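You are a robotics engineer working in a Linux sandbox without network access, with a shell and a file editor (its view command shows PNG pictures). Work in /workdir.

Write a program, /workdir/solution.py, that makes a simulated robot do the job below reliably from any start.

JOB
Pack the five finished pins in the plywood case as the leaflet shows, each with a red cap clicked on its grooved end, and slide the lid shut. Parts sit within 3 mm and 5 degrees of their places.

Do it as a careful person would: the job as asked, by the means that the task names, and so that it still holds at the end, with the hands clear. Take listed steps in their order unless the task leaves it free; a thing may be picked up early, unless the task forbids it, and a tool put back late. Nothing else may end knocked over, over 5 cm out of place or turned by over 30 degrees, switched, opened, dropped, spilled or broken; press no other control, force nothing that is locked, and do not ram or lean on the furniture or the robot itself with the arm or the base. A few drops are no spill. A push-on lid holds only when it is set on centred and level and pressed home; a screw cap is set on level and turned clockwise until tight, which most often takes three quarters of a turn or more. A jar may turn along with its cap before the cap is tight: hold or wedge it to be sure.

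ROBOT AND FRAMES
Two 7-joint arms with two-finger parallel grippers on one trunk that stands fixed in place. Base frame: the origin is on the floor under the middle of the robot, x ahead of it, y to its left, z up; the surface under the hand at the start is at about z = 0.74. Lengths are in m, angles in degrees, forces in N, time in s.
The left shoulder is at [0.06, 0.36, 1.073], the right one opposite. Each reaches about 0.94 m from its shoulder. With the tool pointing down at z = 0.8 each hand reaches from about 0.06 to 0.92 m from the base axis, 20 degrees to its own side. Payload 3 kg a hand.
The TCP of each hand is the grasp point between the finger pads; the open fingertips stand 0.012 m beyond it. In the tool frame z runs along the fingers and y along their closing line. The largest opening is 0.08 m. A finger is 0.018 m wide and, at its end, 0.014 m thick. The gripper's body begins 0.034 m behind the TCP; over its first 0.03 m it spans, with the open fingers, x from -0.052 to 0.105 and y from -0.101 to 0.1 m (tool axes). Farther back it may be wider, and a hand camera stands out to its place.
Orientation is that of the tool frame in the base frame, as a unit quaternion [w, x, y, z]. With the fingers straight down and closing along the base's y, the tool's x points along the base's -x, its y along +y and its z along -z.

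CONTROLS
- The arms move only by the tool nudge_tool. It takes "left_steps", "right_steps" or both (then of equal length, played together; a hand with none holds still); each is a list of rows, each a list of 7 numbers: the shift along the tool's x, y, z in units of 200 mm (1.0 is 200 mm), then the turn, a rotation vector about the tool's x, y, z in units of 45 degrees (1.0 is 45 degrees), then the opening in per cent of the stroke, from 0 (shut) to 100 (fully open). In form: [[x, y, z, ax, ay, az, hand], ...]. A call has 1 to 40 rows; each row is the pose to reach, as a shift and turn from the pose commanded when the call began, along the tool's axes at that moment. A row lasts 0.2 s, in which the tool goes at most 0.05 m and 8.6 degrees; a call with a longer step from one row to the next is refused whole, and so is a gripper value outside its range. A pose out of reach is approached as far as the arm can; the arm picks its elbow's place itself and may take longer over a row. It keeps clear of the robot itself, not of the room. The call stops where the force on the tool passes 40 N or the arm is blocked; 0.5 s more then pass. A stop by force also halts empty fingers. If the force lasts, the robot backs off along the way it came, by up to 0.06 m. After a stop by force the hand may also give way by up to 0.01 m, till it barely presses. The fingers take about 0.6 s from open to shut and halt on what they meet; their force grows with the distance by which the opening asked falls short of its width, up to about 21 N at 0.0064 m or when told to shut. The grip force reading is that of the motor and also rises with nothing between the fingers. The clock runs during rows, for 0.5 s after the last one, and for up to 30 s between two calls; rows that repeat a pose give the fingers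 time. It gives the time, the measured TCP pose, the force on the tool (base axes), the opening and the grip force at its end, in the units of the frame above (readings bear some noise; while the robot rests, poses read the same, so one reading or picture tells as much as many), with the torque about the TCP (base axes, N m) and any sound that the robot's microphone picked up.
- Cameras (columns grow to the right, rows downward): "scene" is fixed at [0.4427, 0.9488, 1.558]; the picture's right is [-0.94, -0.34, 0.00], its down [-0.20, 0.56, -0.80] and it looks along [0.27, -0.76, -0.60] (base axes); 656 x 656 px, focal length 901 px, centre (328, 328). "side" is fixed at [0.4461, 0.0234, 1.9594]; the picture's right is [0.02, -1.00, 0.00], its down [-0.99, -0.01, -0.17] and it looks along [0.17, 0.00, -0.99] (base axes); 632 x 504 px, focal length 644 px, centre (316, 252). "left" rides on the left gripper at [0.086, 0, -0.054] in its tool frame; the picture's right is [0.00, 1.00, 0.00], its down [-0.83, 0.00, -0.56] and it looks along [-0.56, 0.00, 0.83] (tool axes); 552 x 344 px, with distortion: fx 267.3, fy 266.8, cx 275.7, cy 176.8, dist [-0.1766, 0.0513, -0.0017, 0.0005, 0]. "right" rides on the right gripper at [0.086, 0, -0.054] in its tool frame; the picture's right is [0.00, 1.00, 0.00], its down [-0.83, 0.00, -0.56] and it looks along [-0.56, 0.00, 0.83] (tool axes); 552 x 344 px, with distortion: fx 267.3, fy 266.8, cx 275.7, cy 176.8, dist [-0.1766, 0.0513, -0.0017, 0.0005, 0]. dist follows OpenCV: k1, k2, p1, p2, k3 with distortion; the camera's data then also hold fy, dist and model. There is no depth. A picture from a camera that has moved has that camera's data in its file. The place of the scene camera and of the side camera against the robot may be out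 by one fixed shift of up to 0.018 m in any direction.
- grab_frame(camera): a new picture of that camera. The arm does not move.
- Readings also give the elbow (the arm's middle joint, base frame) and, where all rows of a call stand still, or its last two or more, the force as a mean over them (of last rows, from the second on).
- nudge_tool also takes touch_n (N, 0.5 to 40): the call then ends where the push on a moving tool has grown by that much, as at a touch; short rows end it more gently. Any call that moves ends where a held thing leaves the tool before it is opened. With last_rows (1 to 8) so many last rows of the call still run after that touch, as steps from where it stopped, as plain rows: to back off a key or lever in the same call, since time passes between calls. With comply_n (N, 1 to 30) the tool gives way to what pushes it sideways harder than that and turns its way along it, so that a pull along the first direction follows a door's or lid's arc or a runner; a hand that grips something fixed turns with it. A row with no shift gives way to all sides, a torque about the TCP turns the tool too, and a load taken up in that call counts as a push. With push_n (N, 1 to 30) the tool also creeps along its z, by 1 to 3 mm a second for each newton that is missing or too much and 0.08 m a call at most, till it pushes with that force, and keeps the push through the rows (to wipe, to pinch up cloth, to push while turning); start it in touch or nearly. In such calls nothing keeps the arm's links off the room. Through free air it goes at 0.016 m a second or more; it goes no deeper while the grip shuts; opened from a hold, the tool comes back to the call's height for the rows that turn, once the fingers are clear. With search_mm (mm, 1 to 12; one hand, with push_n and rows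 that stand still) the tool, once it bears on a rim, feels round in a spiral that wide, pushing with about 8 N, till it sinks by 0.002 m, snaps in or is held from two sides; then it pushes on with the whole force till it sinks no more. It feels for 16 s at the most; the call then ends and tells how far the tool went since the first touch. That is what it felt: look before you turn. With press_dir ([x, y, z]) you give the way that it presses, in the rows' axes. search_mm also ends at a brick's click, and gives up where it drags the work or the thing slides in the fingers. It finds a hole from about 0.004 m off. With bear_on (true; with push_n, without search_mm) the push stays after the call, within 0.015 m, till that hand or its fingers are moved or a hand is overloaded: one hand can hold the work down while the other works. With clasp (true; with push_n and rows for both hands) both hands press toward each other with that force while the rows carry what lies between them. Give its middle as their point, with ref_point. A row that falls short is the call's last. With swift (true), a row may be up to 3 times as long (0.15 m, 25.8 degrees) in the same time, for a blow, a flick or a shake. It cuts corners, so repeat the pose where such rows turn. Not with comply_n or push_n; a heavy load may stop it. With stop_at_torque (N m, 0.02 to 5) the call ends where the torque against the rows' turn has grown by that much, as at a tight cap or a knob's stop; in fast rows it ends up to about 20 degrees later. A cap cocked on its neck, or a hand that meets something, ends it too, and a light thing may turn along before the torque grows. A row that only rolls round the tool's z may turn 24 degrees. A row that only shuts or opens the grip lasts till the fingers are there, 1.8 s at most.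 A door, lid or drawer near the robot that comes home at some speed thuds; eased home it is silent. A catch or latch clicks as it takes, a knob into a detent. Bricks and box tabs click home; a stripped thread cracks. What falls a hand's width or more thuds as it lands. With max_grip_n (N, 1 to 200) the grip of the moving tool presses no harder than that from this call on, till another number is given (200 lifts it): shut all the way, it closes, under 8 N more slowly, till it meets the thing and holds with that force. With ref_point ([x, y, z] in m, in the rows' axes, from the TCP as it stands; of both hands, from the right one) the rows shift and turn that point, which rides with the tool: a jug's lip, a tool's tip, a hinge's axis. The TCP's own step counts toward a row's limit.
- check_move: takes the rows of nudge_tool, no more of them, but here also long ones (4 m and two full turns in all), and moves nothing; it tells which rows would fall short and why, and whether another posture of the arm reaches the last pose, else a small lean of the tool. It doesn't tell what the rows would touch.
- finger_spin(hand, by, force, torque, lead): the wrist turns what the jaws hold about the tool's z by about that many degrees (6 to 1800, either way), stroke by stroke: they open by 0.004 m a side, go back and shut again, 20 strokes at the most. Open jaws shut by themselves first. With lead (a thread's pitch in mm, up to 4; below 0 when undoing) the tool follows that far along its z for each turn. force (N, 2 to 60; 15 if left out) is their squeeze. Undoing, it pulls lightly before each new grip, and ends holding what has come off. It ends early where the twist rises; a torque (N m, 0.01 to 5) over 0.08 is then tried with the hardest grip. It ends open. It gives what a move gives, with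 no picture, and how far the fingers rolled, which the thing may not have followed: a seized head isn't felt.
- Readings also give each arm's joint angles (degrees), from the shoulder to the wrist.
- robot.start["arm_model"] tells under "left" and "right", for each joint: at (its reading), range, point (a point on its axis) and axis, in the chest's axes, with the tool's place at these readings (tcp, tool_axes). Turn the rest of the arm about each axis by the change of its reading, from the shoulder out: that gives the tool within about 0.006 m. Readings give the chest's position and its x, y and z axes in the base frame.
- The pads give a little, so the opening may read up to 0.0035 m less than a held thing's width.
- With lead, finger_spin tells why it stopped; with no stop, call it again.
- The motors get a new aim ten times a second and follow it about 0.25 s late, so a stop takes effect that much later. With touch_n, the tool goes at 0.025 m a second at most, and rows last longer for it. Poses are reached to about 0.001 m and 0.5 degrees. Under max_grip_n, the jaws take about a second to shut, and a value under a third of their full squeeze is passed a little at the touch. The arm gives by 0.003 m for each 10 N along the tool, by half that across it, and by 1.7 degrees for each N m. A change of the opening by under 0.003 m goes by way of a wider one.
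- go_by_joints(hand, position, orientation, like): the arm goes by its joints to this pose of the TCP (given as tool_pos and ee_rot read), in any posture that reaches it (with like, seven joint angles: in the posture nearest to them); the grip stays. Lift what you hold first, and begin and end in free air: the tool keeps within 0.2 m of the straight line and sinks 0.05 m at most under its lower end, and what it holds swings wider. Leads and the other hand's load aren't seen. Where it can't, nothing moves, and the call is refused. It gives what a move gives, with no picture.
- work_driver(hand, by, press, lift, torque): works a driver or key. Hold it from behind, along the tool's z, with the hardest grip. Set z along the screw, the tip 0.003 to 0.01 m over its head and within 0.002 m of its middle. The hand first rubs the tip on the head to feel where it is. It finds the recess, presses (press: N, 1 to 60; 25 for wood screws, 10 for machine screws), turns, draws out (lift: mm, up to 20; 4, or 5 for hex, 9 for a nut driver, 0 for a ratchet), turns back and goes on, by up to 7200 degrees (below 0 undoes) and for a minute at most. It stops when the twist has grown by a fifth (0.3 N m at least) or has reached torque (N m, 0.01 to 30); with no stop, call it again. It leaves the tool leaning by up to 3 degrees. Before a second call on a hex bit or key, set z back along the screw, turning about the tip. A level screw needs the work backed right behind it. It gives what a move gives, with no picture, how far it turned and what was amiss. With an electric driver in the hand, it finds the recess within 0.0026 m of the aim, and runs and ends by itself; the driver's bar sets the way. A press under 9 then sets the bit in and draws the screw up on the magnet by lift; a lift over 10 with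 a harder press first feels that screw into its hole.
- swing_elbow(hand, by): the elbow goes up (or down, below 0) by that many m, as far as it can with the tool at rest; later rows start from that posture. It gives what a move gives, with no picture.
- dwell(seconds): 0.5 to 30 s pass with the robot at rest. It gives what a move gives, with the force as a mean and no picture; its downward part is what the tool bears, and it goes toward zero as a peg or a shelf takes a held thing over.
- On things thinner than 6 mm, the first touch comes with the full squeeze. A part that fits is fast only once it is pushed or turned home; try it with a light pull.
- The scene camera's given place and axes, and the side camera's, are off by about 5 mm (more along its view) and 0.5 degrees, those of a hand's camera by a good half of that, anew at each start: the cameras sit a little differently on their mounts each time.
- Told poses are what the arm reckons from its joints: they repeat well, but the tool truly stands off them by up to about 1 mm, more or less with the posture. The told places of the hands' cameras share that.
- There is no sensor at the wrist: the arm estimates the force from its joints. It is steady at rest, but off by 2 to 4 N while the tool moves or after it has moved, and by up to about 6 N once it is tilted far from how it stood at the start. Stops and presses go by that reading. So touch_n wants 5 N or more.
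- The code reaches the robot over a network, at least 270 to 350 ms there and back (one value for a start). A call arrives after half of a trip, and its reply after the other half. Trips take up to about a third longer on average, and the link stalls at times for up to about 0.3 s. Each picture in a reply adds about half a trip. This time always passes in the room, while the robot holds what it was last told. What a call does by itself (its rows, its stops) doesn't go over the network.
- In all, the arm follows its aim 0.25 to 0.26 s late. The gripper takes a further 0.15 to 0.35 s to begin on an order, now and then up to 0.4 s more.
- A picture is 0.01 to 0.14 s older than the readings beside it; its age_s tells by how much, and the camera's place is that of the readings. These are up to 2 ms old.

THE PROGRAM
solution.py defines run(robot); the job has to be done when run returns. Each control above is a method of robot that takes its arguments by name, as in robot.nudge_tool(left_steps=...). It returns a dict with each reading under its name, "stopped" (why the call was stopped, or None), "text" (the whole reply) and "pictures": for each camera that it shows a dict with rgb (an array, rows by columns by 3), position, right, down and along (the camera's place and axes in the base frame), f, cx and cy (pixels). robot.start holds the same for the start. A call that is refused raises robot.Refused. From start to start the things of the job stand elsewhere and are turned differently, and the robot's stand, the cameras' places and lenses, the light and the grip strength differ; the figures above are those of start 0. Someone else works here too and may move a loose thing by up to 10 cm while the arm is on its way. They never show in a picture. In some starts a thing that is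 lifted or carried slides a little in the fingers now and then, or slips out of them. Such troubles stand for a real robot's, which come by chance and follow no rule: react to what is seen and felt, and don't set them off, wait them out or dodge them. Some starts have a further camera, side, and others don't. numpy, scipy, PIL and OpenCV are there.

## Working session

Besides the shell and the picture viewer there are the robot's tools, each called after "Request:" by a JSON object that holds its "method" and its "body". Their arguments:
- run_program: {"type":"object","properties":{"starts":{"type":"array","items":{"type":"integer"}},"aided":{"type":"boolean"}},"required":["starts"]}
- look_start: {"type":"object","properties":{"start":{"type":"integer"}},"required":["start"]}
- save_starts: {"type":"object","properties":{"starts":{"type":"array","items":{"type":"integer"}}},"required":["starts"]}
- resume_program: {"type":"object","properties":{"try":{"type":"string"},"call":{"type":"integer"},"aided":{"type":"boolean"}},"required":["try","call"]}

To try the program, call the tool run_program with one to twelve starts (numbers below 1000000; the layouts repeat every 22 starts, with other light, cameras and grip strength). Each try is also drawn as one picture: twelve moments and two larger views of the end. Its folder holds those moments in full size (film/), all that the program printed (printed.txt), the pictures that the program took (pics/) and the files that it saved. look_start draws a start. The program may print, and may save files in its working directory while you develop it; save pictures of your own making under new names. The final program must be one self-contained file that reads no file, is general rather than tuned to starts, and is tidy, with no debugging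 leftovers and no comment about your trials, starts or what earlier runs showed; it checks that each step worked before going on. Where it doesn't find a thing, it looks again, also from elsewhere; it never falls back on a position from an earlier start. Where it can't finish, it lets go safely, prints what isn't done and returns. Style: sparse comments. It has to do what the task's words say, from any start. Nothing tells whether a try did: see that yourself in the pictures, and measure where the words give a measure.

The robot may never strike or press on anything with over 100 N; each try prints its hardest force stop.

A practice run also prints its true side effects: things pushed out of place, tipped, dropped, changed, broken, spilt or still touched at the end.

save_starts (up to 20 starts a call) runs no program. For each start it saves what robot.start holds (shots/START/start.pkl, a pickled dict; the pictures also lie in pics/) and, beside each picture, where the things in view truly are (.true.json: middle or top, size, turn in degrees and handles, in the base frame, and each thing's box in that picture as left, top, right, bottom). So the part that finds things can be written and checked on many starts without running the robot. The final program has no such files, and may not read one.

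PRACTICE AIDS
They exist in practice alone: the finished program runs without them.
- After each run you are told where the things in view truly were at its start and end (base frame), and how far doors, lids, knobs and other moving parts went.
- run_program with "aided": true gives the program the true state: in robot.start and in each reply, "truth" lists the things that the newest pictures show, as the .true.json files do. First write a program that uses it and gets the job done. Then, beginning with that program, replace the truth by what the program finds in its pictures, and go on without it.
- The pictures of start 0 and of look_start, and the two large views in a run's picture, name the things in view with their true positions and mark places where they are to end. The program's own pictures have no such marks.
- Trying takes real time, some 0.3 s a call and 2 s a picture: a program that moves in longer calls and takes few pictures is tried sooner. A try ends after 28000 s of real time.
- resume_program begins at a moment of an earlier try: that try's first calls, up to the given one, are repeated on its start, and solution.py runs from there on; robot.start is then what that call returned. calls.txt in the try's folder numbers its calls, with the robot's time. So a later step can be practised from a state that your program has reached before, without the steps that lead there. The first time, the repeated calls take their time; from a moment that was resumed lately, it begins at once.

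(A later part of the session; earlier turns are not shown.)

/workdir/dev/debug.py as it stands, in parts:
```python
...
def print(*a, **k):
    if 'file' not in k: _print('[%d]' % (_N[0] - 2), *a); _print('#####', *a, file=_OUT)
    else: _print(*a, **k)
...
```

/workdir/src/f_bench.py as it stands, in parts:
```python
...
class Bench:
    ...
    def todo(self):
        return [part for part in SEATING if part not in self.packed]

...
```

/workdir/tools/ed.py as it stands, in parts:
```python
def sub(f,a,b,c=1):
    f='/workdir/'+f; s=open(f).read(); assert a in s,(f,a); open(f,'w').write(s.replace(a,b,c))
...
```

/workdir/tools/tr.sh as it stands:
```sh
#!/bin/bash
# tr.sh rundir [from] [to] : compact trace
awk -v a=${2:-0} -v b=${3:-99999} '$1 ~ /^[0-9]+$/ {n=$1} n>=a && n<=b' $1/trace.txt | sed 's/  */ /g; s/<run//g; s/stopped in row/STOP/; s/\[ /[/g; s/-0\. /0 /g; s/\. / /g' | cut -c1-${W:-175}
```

```bash
cd /workdir; W=170 tools/tr.sh runs/047_start224 373 470 | cut -c1-135 | grep -v "set_jaws\|let_go" | head -150
```

```text
373 854.4 r run [442.1 -74.8 71 ] yaw 97.2 [-0.7 1.8] w 15.6 F [-0.8 0.4 1.6] q 33 18 3 140 -1 24 -60 
374 856.0 r run [457.8 -72.7 67.1] yaw 97.4 [-0.5 0.9] w 15.6 F [-0.3 -0.8 1 ] q 33 20 2 138 -2 23 -60 
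375 863.3 r run [608.3 -52.8 62.9] yaw 97.4 [-0.7 -0.6] w 15.6 F [-6.9 -1.4 5.6] q 29 36 0 109 -2 34 -67 
378 869.5 r leave_lid [680.7 -115.4 229.4] yaw 97.1 [0.2 0 ] w 29.7 F [-0.9 0.7 0.6] q 21 26 1 97 0 56 -76 
379 LOOK r check_packed<leave_lid drift [0.1 -0.2 0.2]
 fit confirm<check_packed<leave_lid case [684.9 -50.1 0 0 0 7.9] d [2.2 -5.9 0 0 0 0.7] 0.61 
 fit find<confirm<check_packed case [682.5 -48.5 0 0 0 9.5] d [1.6 0 0 0 0 -2.5] 0.41 
 fit sits<review<check_packed rim [684.6 -50 0 0 0 7.5] d [-0.2 0.2 0 0 0 -0.4] 0.64 
##### Setback: not all is in its place after the lid was let go.
380 874.1 r travel<go<view [800 -329.7 260.2] yaw 90.0 [0 -0.] w 79.6 F [-1.6 -0.6 -0.5] q 5 39 -4 71 2 69 -89 
381 LOOK r view<survey<doubt drift [-0.4 -0.1 0.2]
 fit find<collect<survey case [810.2 -27 0 0 0 7.6] d [-7.1 -3.4 0 0 0 -0.4] 0.68 
 SNAP 381 hunt lid
382 879.5 r travel<go<look_round [624.1 -51.3 259.8] yaw -0.1 [-0.2 -0.3] w 79.6 F [0.4 -2.2 0.4] q 39 20 -11 102 4 58 26 
383 LOOK r look_round<hunt<account drift [-0.3 0.2 0.3]
384 884.1 r travel<go<look_round [665.6 -106.3 260.4] yaw 74.9 [-0.2 0.1] w 79.6 F [0.5 0.2 0.9] q 27 23 -5 98 2 59 -53 
385 LOOK r look_round<hunt<account drift [-0.4 0.1 0.4]
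386 888.6 r travel<go<look_round [729.9 -79.6 260.2] yaw 149.7 [0.3 0.1] w 79.6 F [-1.4 -1.7 -0.4] q 17 36 8 77 -5 67 -125 
387 LOOK r look_round<hunt<account drift [-0.3 0.1 0 ]
 fit confirm<look_round<hunt case [811.1 -26.4 0 0 0 7.6] d [1 0.6 0 0 0 0 ] 0.77 
 fit find<confirm<look_round case [721.2 -38.7 0 0 0 7.8] d [0.4 -3.4 0 0 0 3.8] 0.41 
 fit find<confirm<look_round case [855.6 -20.4 0 0 0 7.7] d [-6.1 0.3 0 0 0 -0.3] 0.66 
 STRAY lid [680.7 -50.7 770 ] found 8s
 fit hunt<account lid [679.6 -44.2 45.1 0.1 -1.1 7.7] d [0 0 0 0 0 -0.] 0.92 
388 903.8 r travel<go<look_round [650.7 -43.9 134.5] yaw -0.1 [0 -0.2] w 79.6 F [0.6 -1.4 -0.2] q 42 36 -16 99 13 47 21 
389 LOOK r look_round<hunt<account drift [-0.2 -0.3 0.2]
390 908.1 r travel<go<look_round [671.8 -72.8 135.6] yaw 74.9 [0 0.2] w 79.6 F [0.3 -0.8 0.4] q 28 35 -3 97 3 47 -52 
391 LOOK r look_round<hunt<account drift [-0.3 0 0.1]
392 912.5 r travel<go<look_round [705.2 -59.6 134.7] yaw 149.9 [-0.1 0 ] w 79.6 F [-0.9 0.6 -0.9] q 17 42 9 87 -8 52 -120 
393 LOOK r look_round<hunt<account drift [-0.2 -0.2 0.2]
 fit confirm<look_round<hunt case [811.3 -26.9 0 0 0 7.7] d [0.1 -0.5 0 0 0 0.1] 0.61 
 fit find<confirm<look_round case [691 -52.5 0 0 0 8.1] d [-4.6 -3.2 0 0 0 0.1] 0.21 
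 fit sits<claim<hunt rim [811.4 -26.9 0 0 0 7.8] d [0.1 0 0 0 0 0 ] 0.97 
 fit offset<sits<claim lid [799 -28.3 45.8 0.1 0.7 7.8] d [-8.2 0.3 -0.4 0.1 0.7 0 ] 0.35 
 STRAY lid [679.6 -44.2 770 ] found 9s
 fit hunt<account lid [679.9 -44.3 45.9 0.2 -1.2 7.7] d [0 0 0 0 0 0.] 0.94 
 SNAP 393 lid 9
394 927.2 r travel<go<grasp [607.6 -54.8 114.9] yaw 97.9 [0.2 -1.2] w 39.6 F [-0.4 0.7 0.7] q 28 30 2 111 -2 38 -67 
395 LOOK r confirm<grasp<take drift [-0.1 0.1 -0.2]
 fit confirm<grasp<take lid [680.4 -44.1 45.9 0.2 -1.2 7.8] d [0.5 0.1 0 0 0 0 ] 0.92 
396 929.4 r grasp<take<bring_case [608.6 -54 91.3] yaw 97.9 [0.2 -1.2] w 39.6 F [1.4 0.3 -0.1] q 28 33 2 110 -2 36 -67 
397 931.4 r grasp<take<bring_case [609.1 -53.7 65.1] yaw 97.4 [0.2 -1.2] w 39.6 F [0.4 -0.6 1.3] q 28 36 2 110 -2 33 -66 
399 935.3 r lift<take<bring_case [576 -58.6 64.5] yaw 97.4 [0.2 -1.2] w 15.6 F [1.4 0.2 -0.6] q 30 32 1 117 -2 30 -66 
400 937.0 r lift<take<bring_case [575.3 -58.5 105.1] yaw 97.4 [0.1 -1 ] w 15.6 F [0.2 -0.2 -0.9] q 29 27 1 118 -2 34 -66 
401 939.8 r travel<go<put_down [564.3 -269.6 39.2] yaw 90.3 [0.2 -0.1] w 15.6 F [-1.3 -0.1 -1.7] q 13 27 -2 133 4 20 -83 
402 941.7 r put_down<bring_case<shut_lid [564.5 -270.1 21.7] yaw 89.8 [-0.1 -0.1] w 15.6 F [-2.2 -0.3 2.9] q 13 29 -2 133 4 18 -82 
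405 948.9 r travel<go<grasp [729.1 -37.5 97.8] yaw 97.7 [0 0.2] w 31.7 F [-1.4 0.6 -0.2] q 25 51 1 76 -1 54 -72 
406 LOOK r confirm<grasp<bring_case drift [0 -0.2 0 ]
 fit confirm<grasp<bring_case case [812.3 -26.6 0 0 0 7.6] d [0.9 0.1 0 0 0 -0.2] 0.98 
407 951.8 r grasp<bring_case<shut_lid [729.2 -37.6 76.3] yaw 97.7 [0.1 0.1] w 31.7 F [-0.5 1.3 -0.1] q 25 53 1 75 -1 52 -72 
408 953.9 r grasp<bring_case<shut_lid [729.5 -37.9 47.8] yaw 97.7 [0.1 0.1] w 31.7 F [0.1 -1.5 1.6] q 25 56 1 74 -1 50 -72 
410 959.0 r bring_case<shut_lid [597 -48.7 47.9] yaw 95.8 [0.1 0.1] w 8.8 F [0.5 -0.8 -0.4] q 28 37 2 110 -2 32 -64 
413 964.1 r bring_case<shut_lid [649.8 -42.7 130.7] yaw 96.2 [0 0.2] w 28.8 F [-0.6 2.8 -0.7] q 28 35 1 99 0 46 -68 
414 LOOK r confirm<bring_case<shut_lid drift [-0.1 -0.2 -0.1]
 fit confirm<bring_case<shut_lid case [680.3 -40.1 0 0 0 6 ] d [0.3 -0.1 0 0 0 0 ] 0.95 
415 968.6 r travel<go<grasp [562.6 -269.6 69.5] yaw 89.8 [-0.2 -0.2] w 39.8 F [-1.3 0.7 -1.1] q 15 22 -4 135 3 23 -82 
416 LOOK r confirm<grasp<take drift [0.1 0.1 -0.1]
 fit confirm<grasp<take lid [636.1 -269.3 0 0 0 0.2] d [1.1 0.7 0 0 0 0.2] 0.92 
417 970.8 r grasp<take<tackle [565 -270 47.7] yaw 90.2 [-0.2 -0.2] w 39.8 F [-0.2 -0.8 -0.7] q 14 25 -4 134 4 21 -82 
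418 972.8 r grasp<take<tackle [564.9 -268.7 20 ] yaw 90.2 [0.2 0.1] w 39.8 F [-0.5 1.2 0.9] q 13 30 -2 132 4 18 -83 
420 976.2 r lift<take<tackle [564.3 -269.4 60.5] yaw 90.2 [0.2 0.2] w 15.6 F [-1.4 0.4 -1.7] q 13 23 -3 134 3 23 -83 
421 979.5 r travel<go<hover [675.1 -40.5 125.9] yaw 95.7 [0.1 -0.2] w 15.6 F [-0.7 -1.3 -2.5] q 27 39 1 93 0 48 -68 
422 LOOK r hover<shut_lid drift [-0.3 0 -0.2]
 fit check_load<hover<shut_lid lid [746.5 -33.6 106.6 0.6 -0.2 5.6] d [0.6 -0.2 -0.2 0.1 -0.4 0.1] 0.90 
 fit confirm<hover<shut_lid case [679.8 -40.2 0 0 0 6 ] d [-0.5 0 0 0 0 0 ] 0.94 
423 986.1 r shut_lid [443.8 -65.6 81.6] yaw 96.5 [-1 2.1] w 15.6 F [-0.2 -1.2 0 ] q 32 18 5 139 -2 26 -58 
424 LOOK r shut_lid drift [-0.4 -0.2 0.2]
 fit check_load<shut_lid lid [514.5 -58.7 59 -0.3 2.2 6.5] d [0.8 0 -0.2 -0.1 -0.1 -0.1] 0.96 
425 990.8 r shut_lid [443.7 -64.1 70.9] yaw 96.0 [-0.6 1.8] w 15.6 F [-0.7 1.1 -0.8] q 35 19 3 139 -1 24 -58 
426 993.7 r shut_lid [491.2 -58.7 69.4] yaw 96.0 [-0.8 1.5] w 15.6 F [0.3 0 -1.2] q 33 24 2 130 -1 28 -60 
427 995.2 r shut_lid [491.2 -58.7 66.4] yaw 96.0 [-0.3 0.6] w 20.7 F [0.1 0.2 0.9] q 33 24 2 131 -2 26 -60 
428 1001.1 r shut_lid [610.5 -45.4 65.8] yaw 96.0 [-0.4 0.1] w 21.1 F [-3.4 0.1 1.1] q 28 37 2 107 -2 36 -65 
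431 1006.3 r leave_lid<shut_lid [682.5 -111.3 229.7] yaw 95.8 [0.2 0 ] w 35.0 F [-0.2 0.4 -0.5] q 22 27 -1 97 1 57 -74 
432 LOOK r check_packed<leave_lid<shut_lid drift [-0.5 0.3 0.2]
 fit confirm<check_packed<leave_lid case [683.6 -39.6 0 0 0 6.2] d [-1.2 0.1 0 0 0 0.1] 0.96 
 fit sits<review<check_packed rim [683.6 -39.6 0 0 0 6.1] d [0 0 0 0 0 -0.] 0.98 
 fit offset<sits<review lid [679 -40.2 45.6 0.1 0 6.1] d [-0.3 -0.1 -0.6 0.1 0 0 ] 0.92 
433 1010.4 r travel<go<push_home [608.1 -48.2 94.4] yaw 96.2 [0 -0.] w 40.0 F [-0.1 -0.7 0.1] q 28 33 2 109 -2 38 -66 
434 1012.5 r push_home [608.9 -47.7 66.4] yaw 96.2 [0 -0.] w 40.0 F [1.1 0 1.2] q 28 36 2 108 -2 35 -65 
436 1017.8 r push_home [704.5 -36.5 66.3] yaw 94.5 [0 0.2] w 15.6 F [-3.6 -0.9 2.5] q 25 50 2 82 -2 48 -67 
439 1023.6 r leave_lid<push_home [775.6 -100.6 230.1] yaw 94.5 [0 0.2] w 29.7 F [-0.8 -0.3 -0.9] q 19 46 2 64 -1 70 -74 
440 LOOK r check_packed<leave_lid<push_home drift [-0.2 -0.1 -0.1]
 fit confirm<check_packed<leave_lid case [779.6 -30.4 0 0 0 4.6] d [-0.9 0.3 0 0 0 0.3] 0.96 
 fit sits<review<check_packed rim [779.7 -30.4 0 0 0 4.6] d [0 0 0 0 0 -0.] 0.97 
 fit offset<sits<review lid [775.1 -30.9 45.7 0 0 4.6] d [-0.3 -0.1 -0.4 0 0 0 ] 0.93 
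```

```bash
cd /workdir && cat tools/build.sh && tools/build.sh && wc -l solution.py src/* && tail -5 solution.py
```

```text
#!/bin/bash
# build.sh final | build.sh [extra dev files]
cd /workdir
if [ "$1" = final ]; then cat src/[a-z]_*.py > solution.py; else cat src/[a-z]_*.py "$@" dev/debug.py > solution.py; fi
python3 -m py_compile solution.py && wc -l solution.py
2032 solution.py
  2032 solution.py
   133 src/a_geometry.py
   139 src/b_shapes.py
   239 src/c_vision.py
    86 src/d_search.py
   176 src/d_stray.py
   222 src/e_arm.py
   117 src/f_bench.py
   262 src/g_plans.py
   349 src/h_job.py
   210 src/i_job.py
  3965 total
    else: _print(*a, **k)
_run = run
def run(robot):
    try: _run(robot)
    finally: _pk.dump(_LOG, open('log.pkl', 'wb')); _pk.dump(_SNAP, open('snap.pkl', 'wb'))
```

```bash
cd /workdir && cat src/i_job.py
```

```text
# ---------------------------------------------------------------- the leaflet's steps

COMB_TILT = 7.8


class Job(Handler):
    def check_packed(self, arm, part):
        shot, bench = arm.look(), self.bench
        if part not in bench.packed:
            bench.packed.append(part)
        with suppress(Setback):
            bench.confirm(arm, bench.one('case'), 6, shot)
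        if not self.review([shot], [part]):
            raise Setback(f'not all is in its place after the {part.kind} was let go', bench.one('case'))

    def lower_comb(self, arm, case, part):
        """Lower a comb into its slot; returns how far the place where it is held stays over its seat."""
        slot, _, seat = part.pose[:3, 3]

        def by_end(nudge, height, tilt=COMB_TILT, aside=0.0):
            reach = INNER_Y + nudge - 16 * np.sin(np.radians(tilt))
            end = shift(slot + aside, arm.sign * reach, height) @ turn(x=-arm.sign * tilt)
            return arm.holding(case.pose @ end @ shift(y=-arm.sign * 84.5))

        def proud():
            return apply(arm.tool, (0, 0, 6))[2] - apply(inv(arm.load.grip), (0, 0, 6))[2] - TABLE - seat

        # One end goes in first and keeps nudging its wall, so that the other clears rim and ledge.
        # A beech comb is then turned level; a black one levels itself, turning between the pads.
        arm.move(by_end(-2.5, RIM + 6), step=15)
        if part.kind == 'beech comb':
            levelling = [by_end(2 + t, 42 - t, COMB_TILT * (1 - t)) for t in np.linspace(0, 1, 4)]
            way = [by_end(-2.5, 42), by_end(-1.5, 42), *levelling, by_end(2.4, 40, 0), by_end(2.4, seat - 3, 0)]
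            arm.move(*way, step=3, touch=16)
            return proud()
        sunk = seat - 2.5 - (84.5 + arm.load.grip[0, 3]) * np.sin(np.radians(COMB_TILT))
        arm.move(by_end(-2.5, RIM - 4), step=4, touch=16)
        # The nudge turns the case a little, which takes the other end of the slot aside.
        drift = 0.5 if slot > 0 else -1.8
        way = (-2, 47, 0), (2, 43.5, 0), (4.5, 30, drift), (5.5, sunk, drift)
        arm.move(*[by_end(nudge, height, aside=aside) for nudge, height, aside in way], step=3, touch=16)
        for nudge, aside in ((6, -2.5), (7, 2.5), (7.5, 0)):
            if 4 < proud() < 19:
                down = by_end(nudge, sunk, aside=drift + aside)
                arm.move(raised(down, arm.tool[2, 3] - down[2, 3] + 2))
                arm.move(down, step=3, touch=16)
        return proud()

    def pack_comb(self, part):
        case, arm, slot = self.bring_case(), self.fetch(part.kind), part.pose[0, 3]
        self.hover(arm, case, lambda: arm.holding(case.pose @ shift(slot, 0, RIM + 25)))
        # A comb that bears on the tops of the ribs slips in between them once it is free.
        if self.lower_comb(arm, case, part) > 16:
            raise Setback(f'the {part.kind} does not go down in its slot')
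        arm.let_go(8, 60)
        arm.move(raised(arm.tool, 40), case.pose @ shift(slot - 20, 0, 135) @ DOWN)
        self.check_packed(arm, part)

    def cap_pin(self):
        arm, bench = self.fetch('cap'), self.bench
        block = bench.one('block')

        def over(pin, height):
            facing = turn(z=heading(block.pose) - 15 - arm.yaw_and_lean(arm.holding(ORIGIN))[0])
            return arm.holding(at(apply(pin, (0, 0, PIN_LENGTH + height)), facing))

        shot = self.hover(arm, block, lambda: over(bench.hole(bench.drawn), 24))
        pin = fit([shot], 'pin', bench.hole(bench.drawn), (1, 1, 0, 1.5, 1.5, 0), (0, 0, 0, 2, 2, 0), others=[block, arm.held()])
        if pin.score < 0.55:
            raise Setback('the next pin is not plain to see', block)
        arm.move(over(pin.pose, 5), step=10)
        arm.settle(over(pin.pose, 5))
        arm.move(over(pin.pose, -18), step=5, touch=12)
        if 'snap' not in arm.heard:
            raise Setback('the cap did not click')
        bench.capped = True
        arm.let_go(10)

    def side_pose(self, pin):
        obstacles = np.concatenate([t.cloud() for t in self.bench.around() if apart(t.pose, pin) > 3 or t.kind == 'block'])
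        tools = [at(pin[:3, 3], turn(z=azimuth + 180)) @ inv(PIN_GRIP) for azimuth in (-50, -60, -40, -70, -30)]
        return max(tools, key=lambda tool: min(4, *[clearance(tool @ shift(z=-back), 36, obstacles) for back in (0, 45)]))

    def draw_pin(self):
        """Take the capped pin out of the block from the side and turn it level."""
        arm, bench = self.left, self.bench
        block, hole = bench.one('block'), bench.hole(bench.drawn)
        ready = self.side_pose(hole) @ shift(z=-45)
        self.park(self.right)
        arm.jaws = 36.0
        arm.rise(SWING_LEVEL)
        arm.swing(raised(ready, SWING_LEVEL - ready[2, 3]), SIDE_POSTURE)
        arm.move(ready)
        pin = fit([arm.look()], 'capped pin', hole, (3, 3, 0.5, 1.5, 1.5, 0), (3, 3, 0, 0, 0, 0), others=[block])
        if pin.score < 0.6:
            raise Setback('the capped pin is not where it was', block)
        tool = shift(*apply(pin.pose, (0, 0, 82)) - apply(hole, (0, 0, 82))) @ ready @ shift(z=45)
        arm.move(tool @ shift(z=-25))
        if not arm.move(tool, step=5, touch=10):
            raise Setback('the fingers met something by the pin', block)
        arm.close_on(Load('capped pin', PIN_GRIP, 12.0))
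        bench.drawn, bench.capped = bench.drawn + 1, False
        arm.move(raised(arm.tool, 35), step=10)
        self.upright(arm)
        return arm

    def pack_pin(self, part):
        bench, case = self.bench, self.bench.one('case')
        # A pin that has fallen out of the fingers' reach waits until the block is empty, unless it is in the case.
        loose = [pin for pin in bench.all(part.kind)
                 if not bench.pins() or covers(case.pose, case.shape.size, pin.cloud(), 0) or self.choose_grasp([pin])]
        if not loose and not bench.capped:
            self.cap_pin()
        case = self.bring_case()
        arm, release = self.fetch(part.kind) if loose else self.draw_pin(), pin_release(part.pose[1, 3])
        self.hover(arm, case, lambda: arm.holding(case.pose @ raised(release, 65)))
        tool = arm.holding(case.pose @ release)
        arm.move(raised(tool, 38), step=15)
        arm.settle(raised(tool, 38), 0.5)
        if not arm.move(tool, step=5, touch=8) and arm.tool[2, 3] > tool[2, 3] + 2.5:
            raise Setback('the hand met something on the way into the case')
        arm.let_go(3.7, 65)
        self.check_packed(arm, part)

    def shut_lid(self, part):
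        case, arm = self.bring_case(), self.fetch(part.kind)

        def by_nose(x, height, dip=0.0):
            return arm.holding(case.pose @ shift(x, 0, LEDGE + height) @ turn(y=dip) @ shift(x=-83.5))

        self.hover(arm, case, lambda: by_nose(150, 60))
        arm.move(by_nose(-83, 40), by_nose(-83, 10, 2))
        self.check_load(arm, arm.look())
        arm.move(by_nose(-83, -1, 2), step=4)
        arm.move(by_nose(-68, -0.5, 2), by_nose(-35, 0, 1.4), step=5, touch=20)
        # Pushed with the fingers loose, the lid cannot bind in its grooves. Once it is shut, the case gives way.
        arm.jaws = arm.load.width + 5
        arm.move(by_nose(-35, -1, 0.5))
        arm.move(by_nose(INNER_X + 8, 0), step=5, touch=20)
        case.pose = case.pose @ shift(x=5)
        self.leave_lid(arm, case)

    def leave_lid(self, arm, case):
        arm.let_go(14, 50)
        arm.move(arm.within_reach(case.pose @ across(arm, -10, -70, 230)))
        self.check_packed(arm, LID)

    def push_home(self):
        """Push the case back toward where it stood, by the handle of its shut lid."""
        arm, case = self.right, self.bench.one('case')
        hold, others = next(holds(arm, 'lid')), [thing for thing in self.bench.loose if thing is not case]
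        handle, home, self.home = LID.pose @ hold.tool, self.home, None
        for place in (slid(case.pose, home, share) for share in np.linspace(1, 0.1, 19)):
            if arm.stretch(place @ handle) < EASY_STRETCH and not in_the_way(others, case.pose, place, 2):
                break
        else:
            return
        if (inv(case.pose) @ place)[0, 3] < 5:
            return
        arm.jaws = hold.opening
        self.go(arm, raised(case.pose @ handle, 28))
        if not arm.move(case.pose @ handle, step=5, touch=10):
            raise Setback("the fingers met something by the lid's handle")
        arm.set_jaws(0)
        arm.move(place @ handle, step=8)
        case.pose = place
        self.leave_lid(arm, case)

    def pack_next(self):
        part = self.bench.todo()[0]
        {'capped pin': self.pack_pin, 'lid': self.shut_lid}.get(part.kind, self.pack_comb)(part)

    def work(self):
        """Pack part after part; after a setback draw back, empty the hands and see where things are."""
        setbacks, doubted, unsettled = Counter(), [], False
        while self.bench.todo() or self.home is not None:
            try:
                if unsettled:
                    self.draw_back()
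                    while doubted:
                        self.doubt(doubted.pop())
                    self.empty_hands()
                self.account()
                unsettled = False
                if self.bench.todo():
                    self.pack_next()
                elif self.home is not None:
                    self.push_home()
            except Setback as setback:
                print(f'Setback: {setback}.')
                unsettled = True
                doubted += filter(None, [setback.doubted])
                setbacks[len(self.bench.packed)] += 1
                if max(setbacks.values()) > 8 or sum(setbacks.values()) > 24:
                    raise Impasse('there were too many setbacks') from None

    def finish(self):
        for step in (self.draw_back, self.empty_hands, self.draw_back):
            with suppress(Setback):
                step()


def run(robot):
    job = Job(robot)
    try:
        job.work()
    except Impasse as reason:
        left = Counter(part.kind for part in job.bench.todo())
        print(f'Not done, as {reason}. Still to go in: ' + ', '.join(f'{count} x {kind}' for kind, count in left.items()) + '.')
    job.finish()
```

```bash
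cd /workdir && ./py - <<'EOF'
from ed import *
sub('src/i_job.py', """        left = Counter(part.kind for part in job.bench.todo())
        print(f'Not done, as {reason}. Still to go in: ' + ', '.join(f'{count} x {kind}' for kind, count in left.items()) + '.')
""", """        left = ', '.join(f'{count} x {kind}' for kind, count in Counter(part.kind for part in job.bench.todo()).items())
        print(f'Not done, as {reason}.', f'Still to go in: {left}.' if left else 'The case is shut, but not back in its place.')
""")
EOF
tools/build.sh && cp -r src /tmp/src_048
```

```text
2032 solution.py
```

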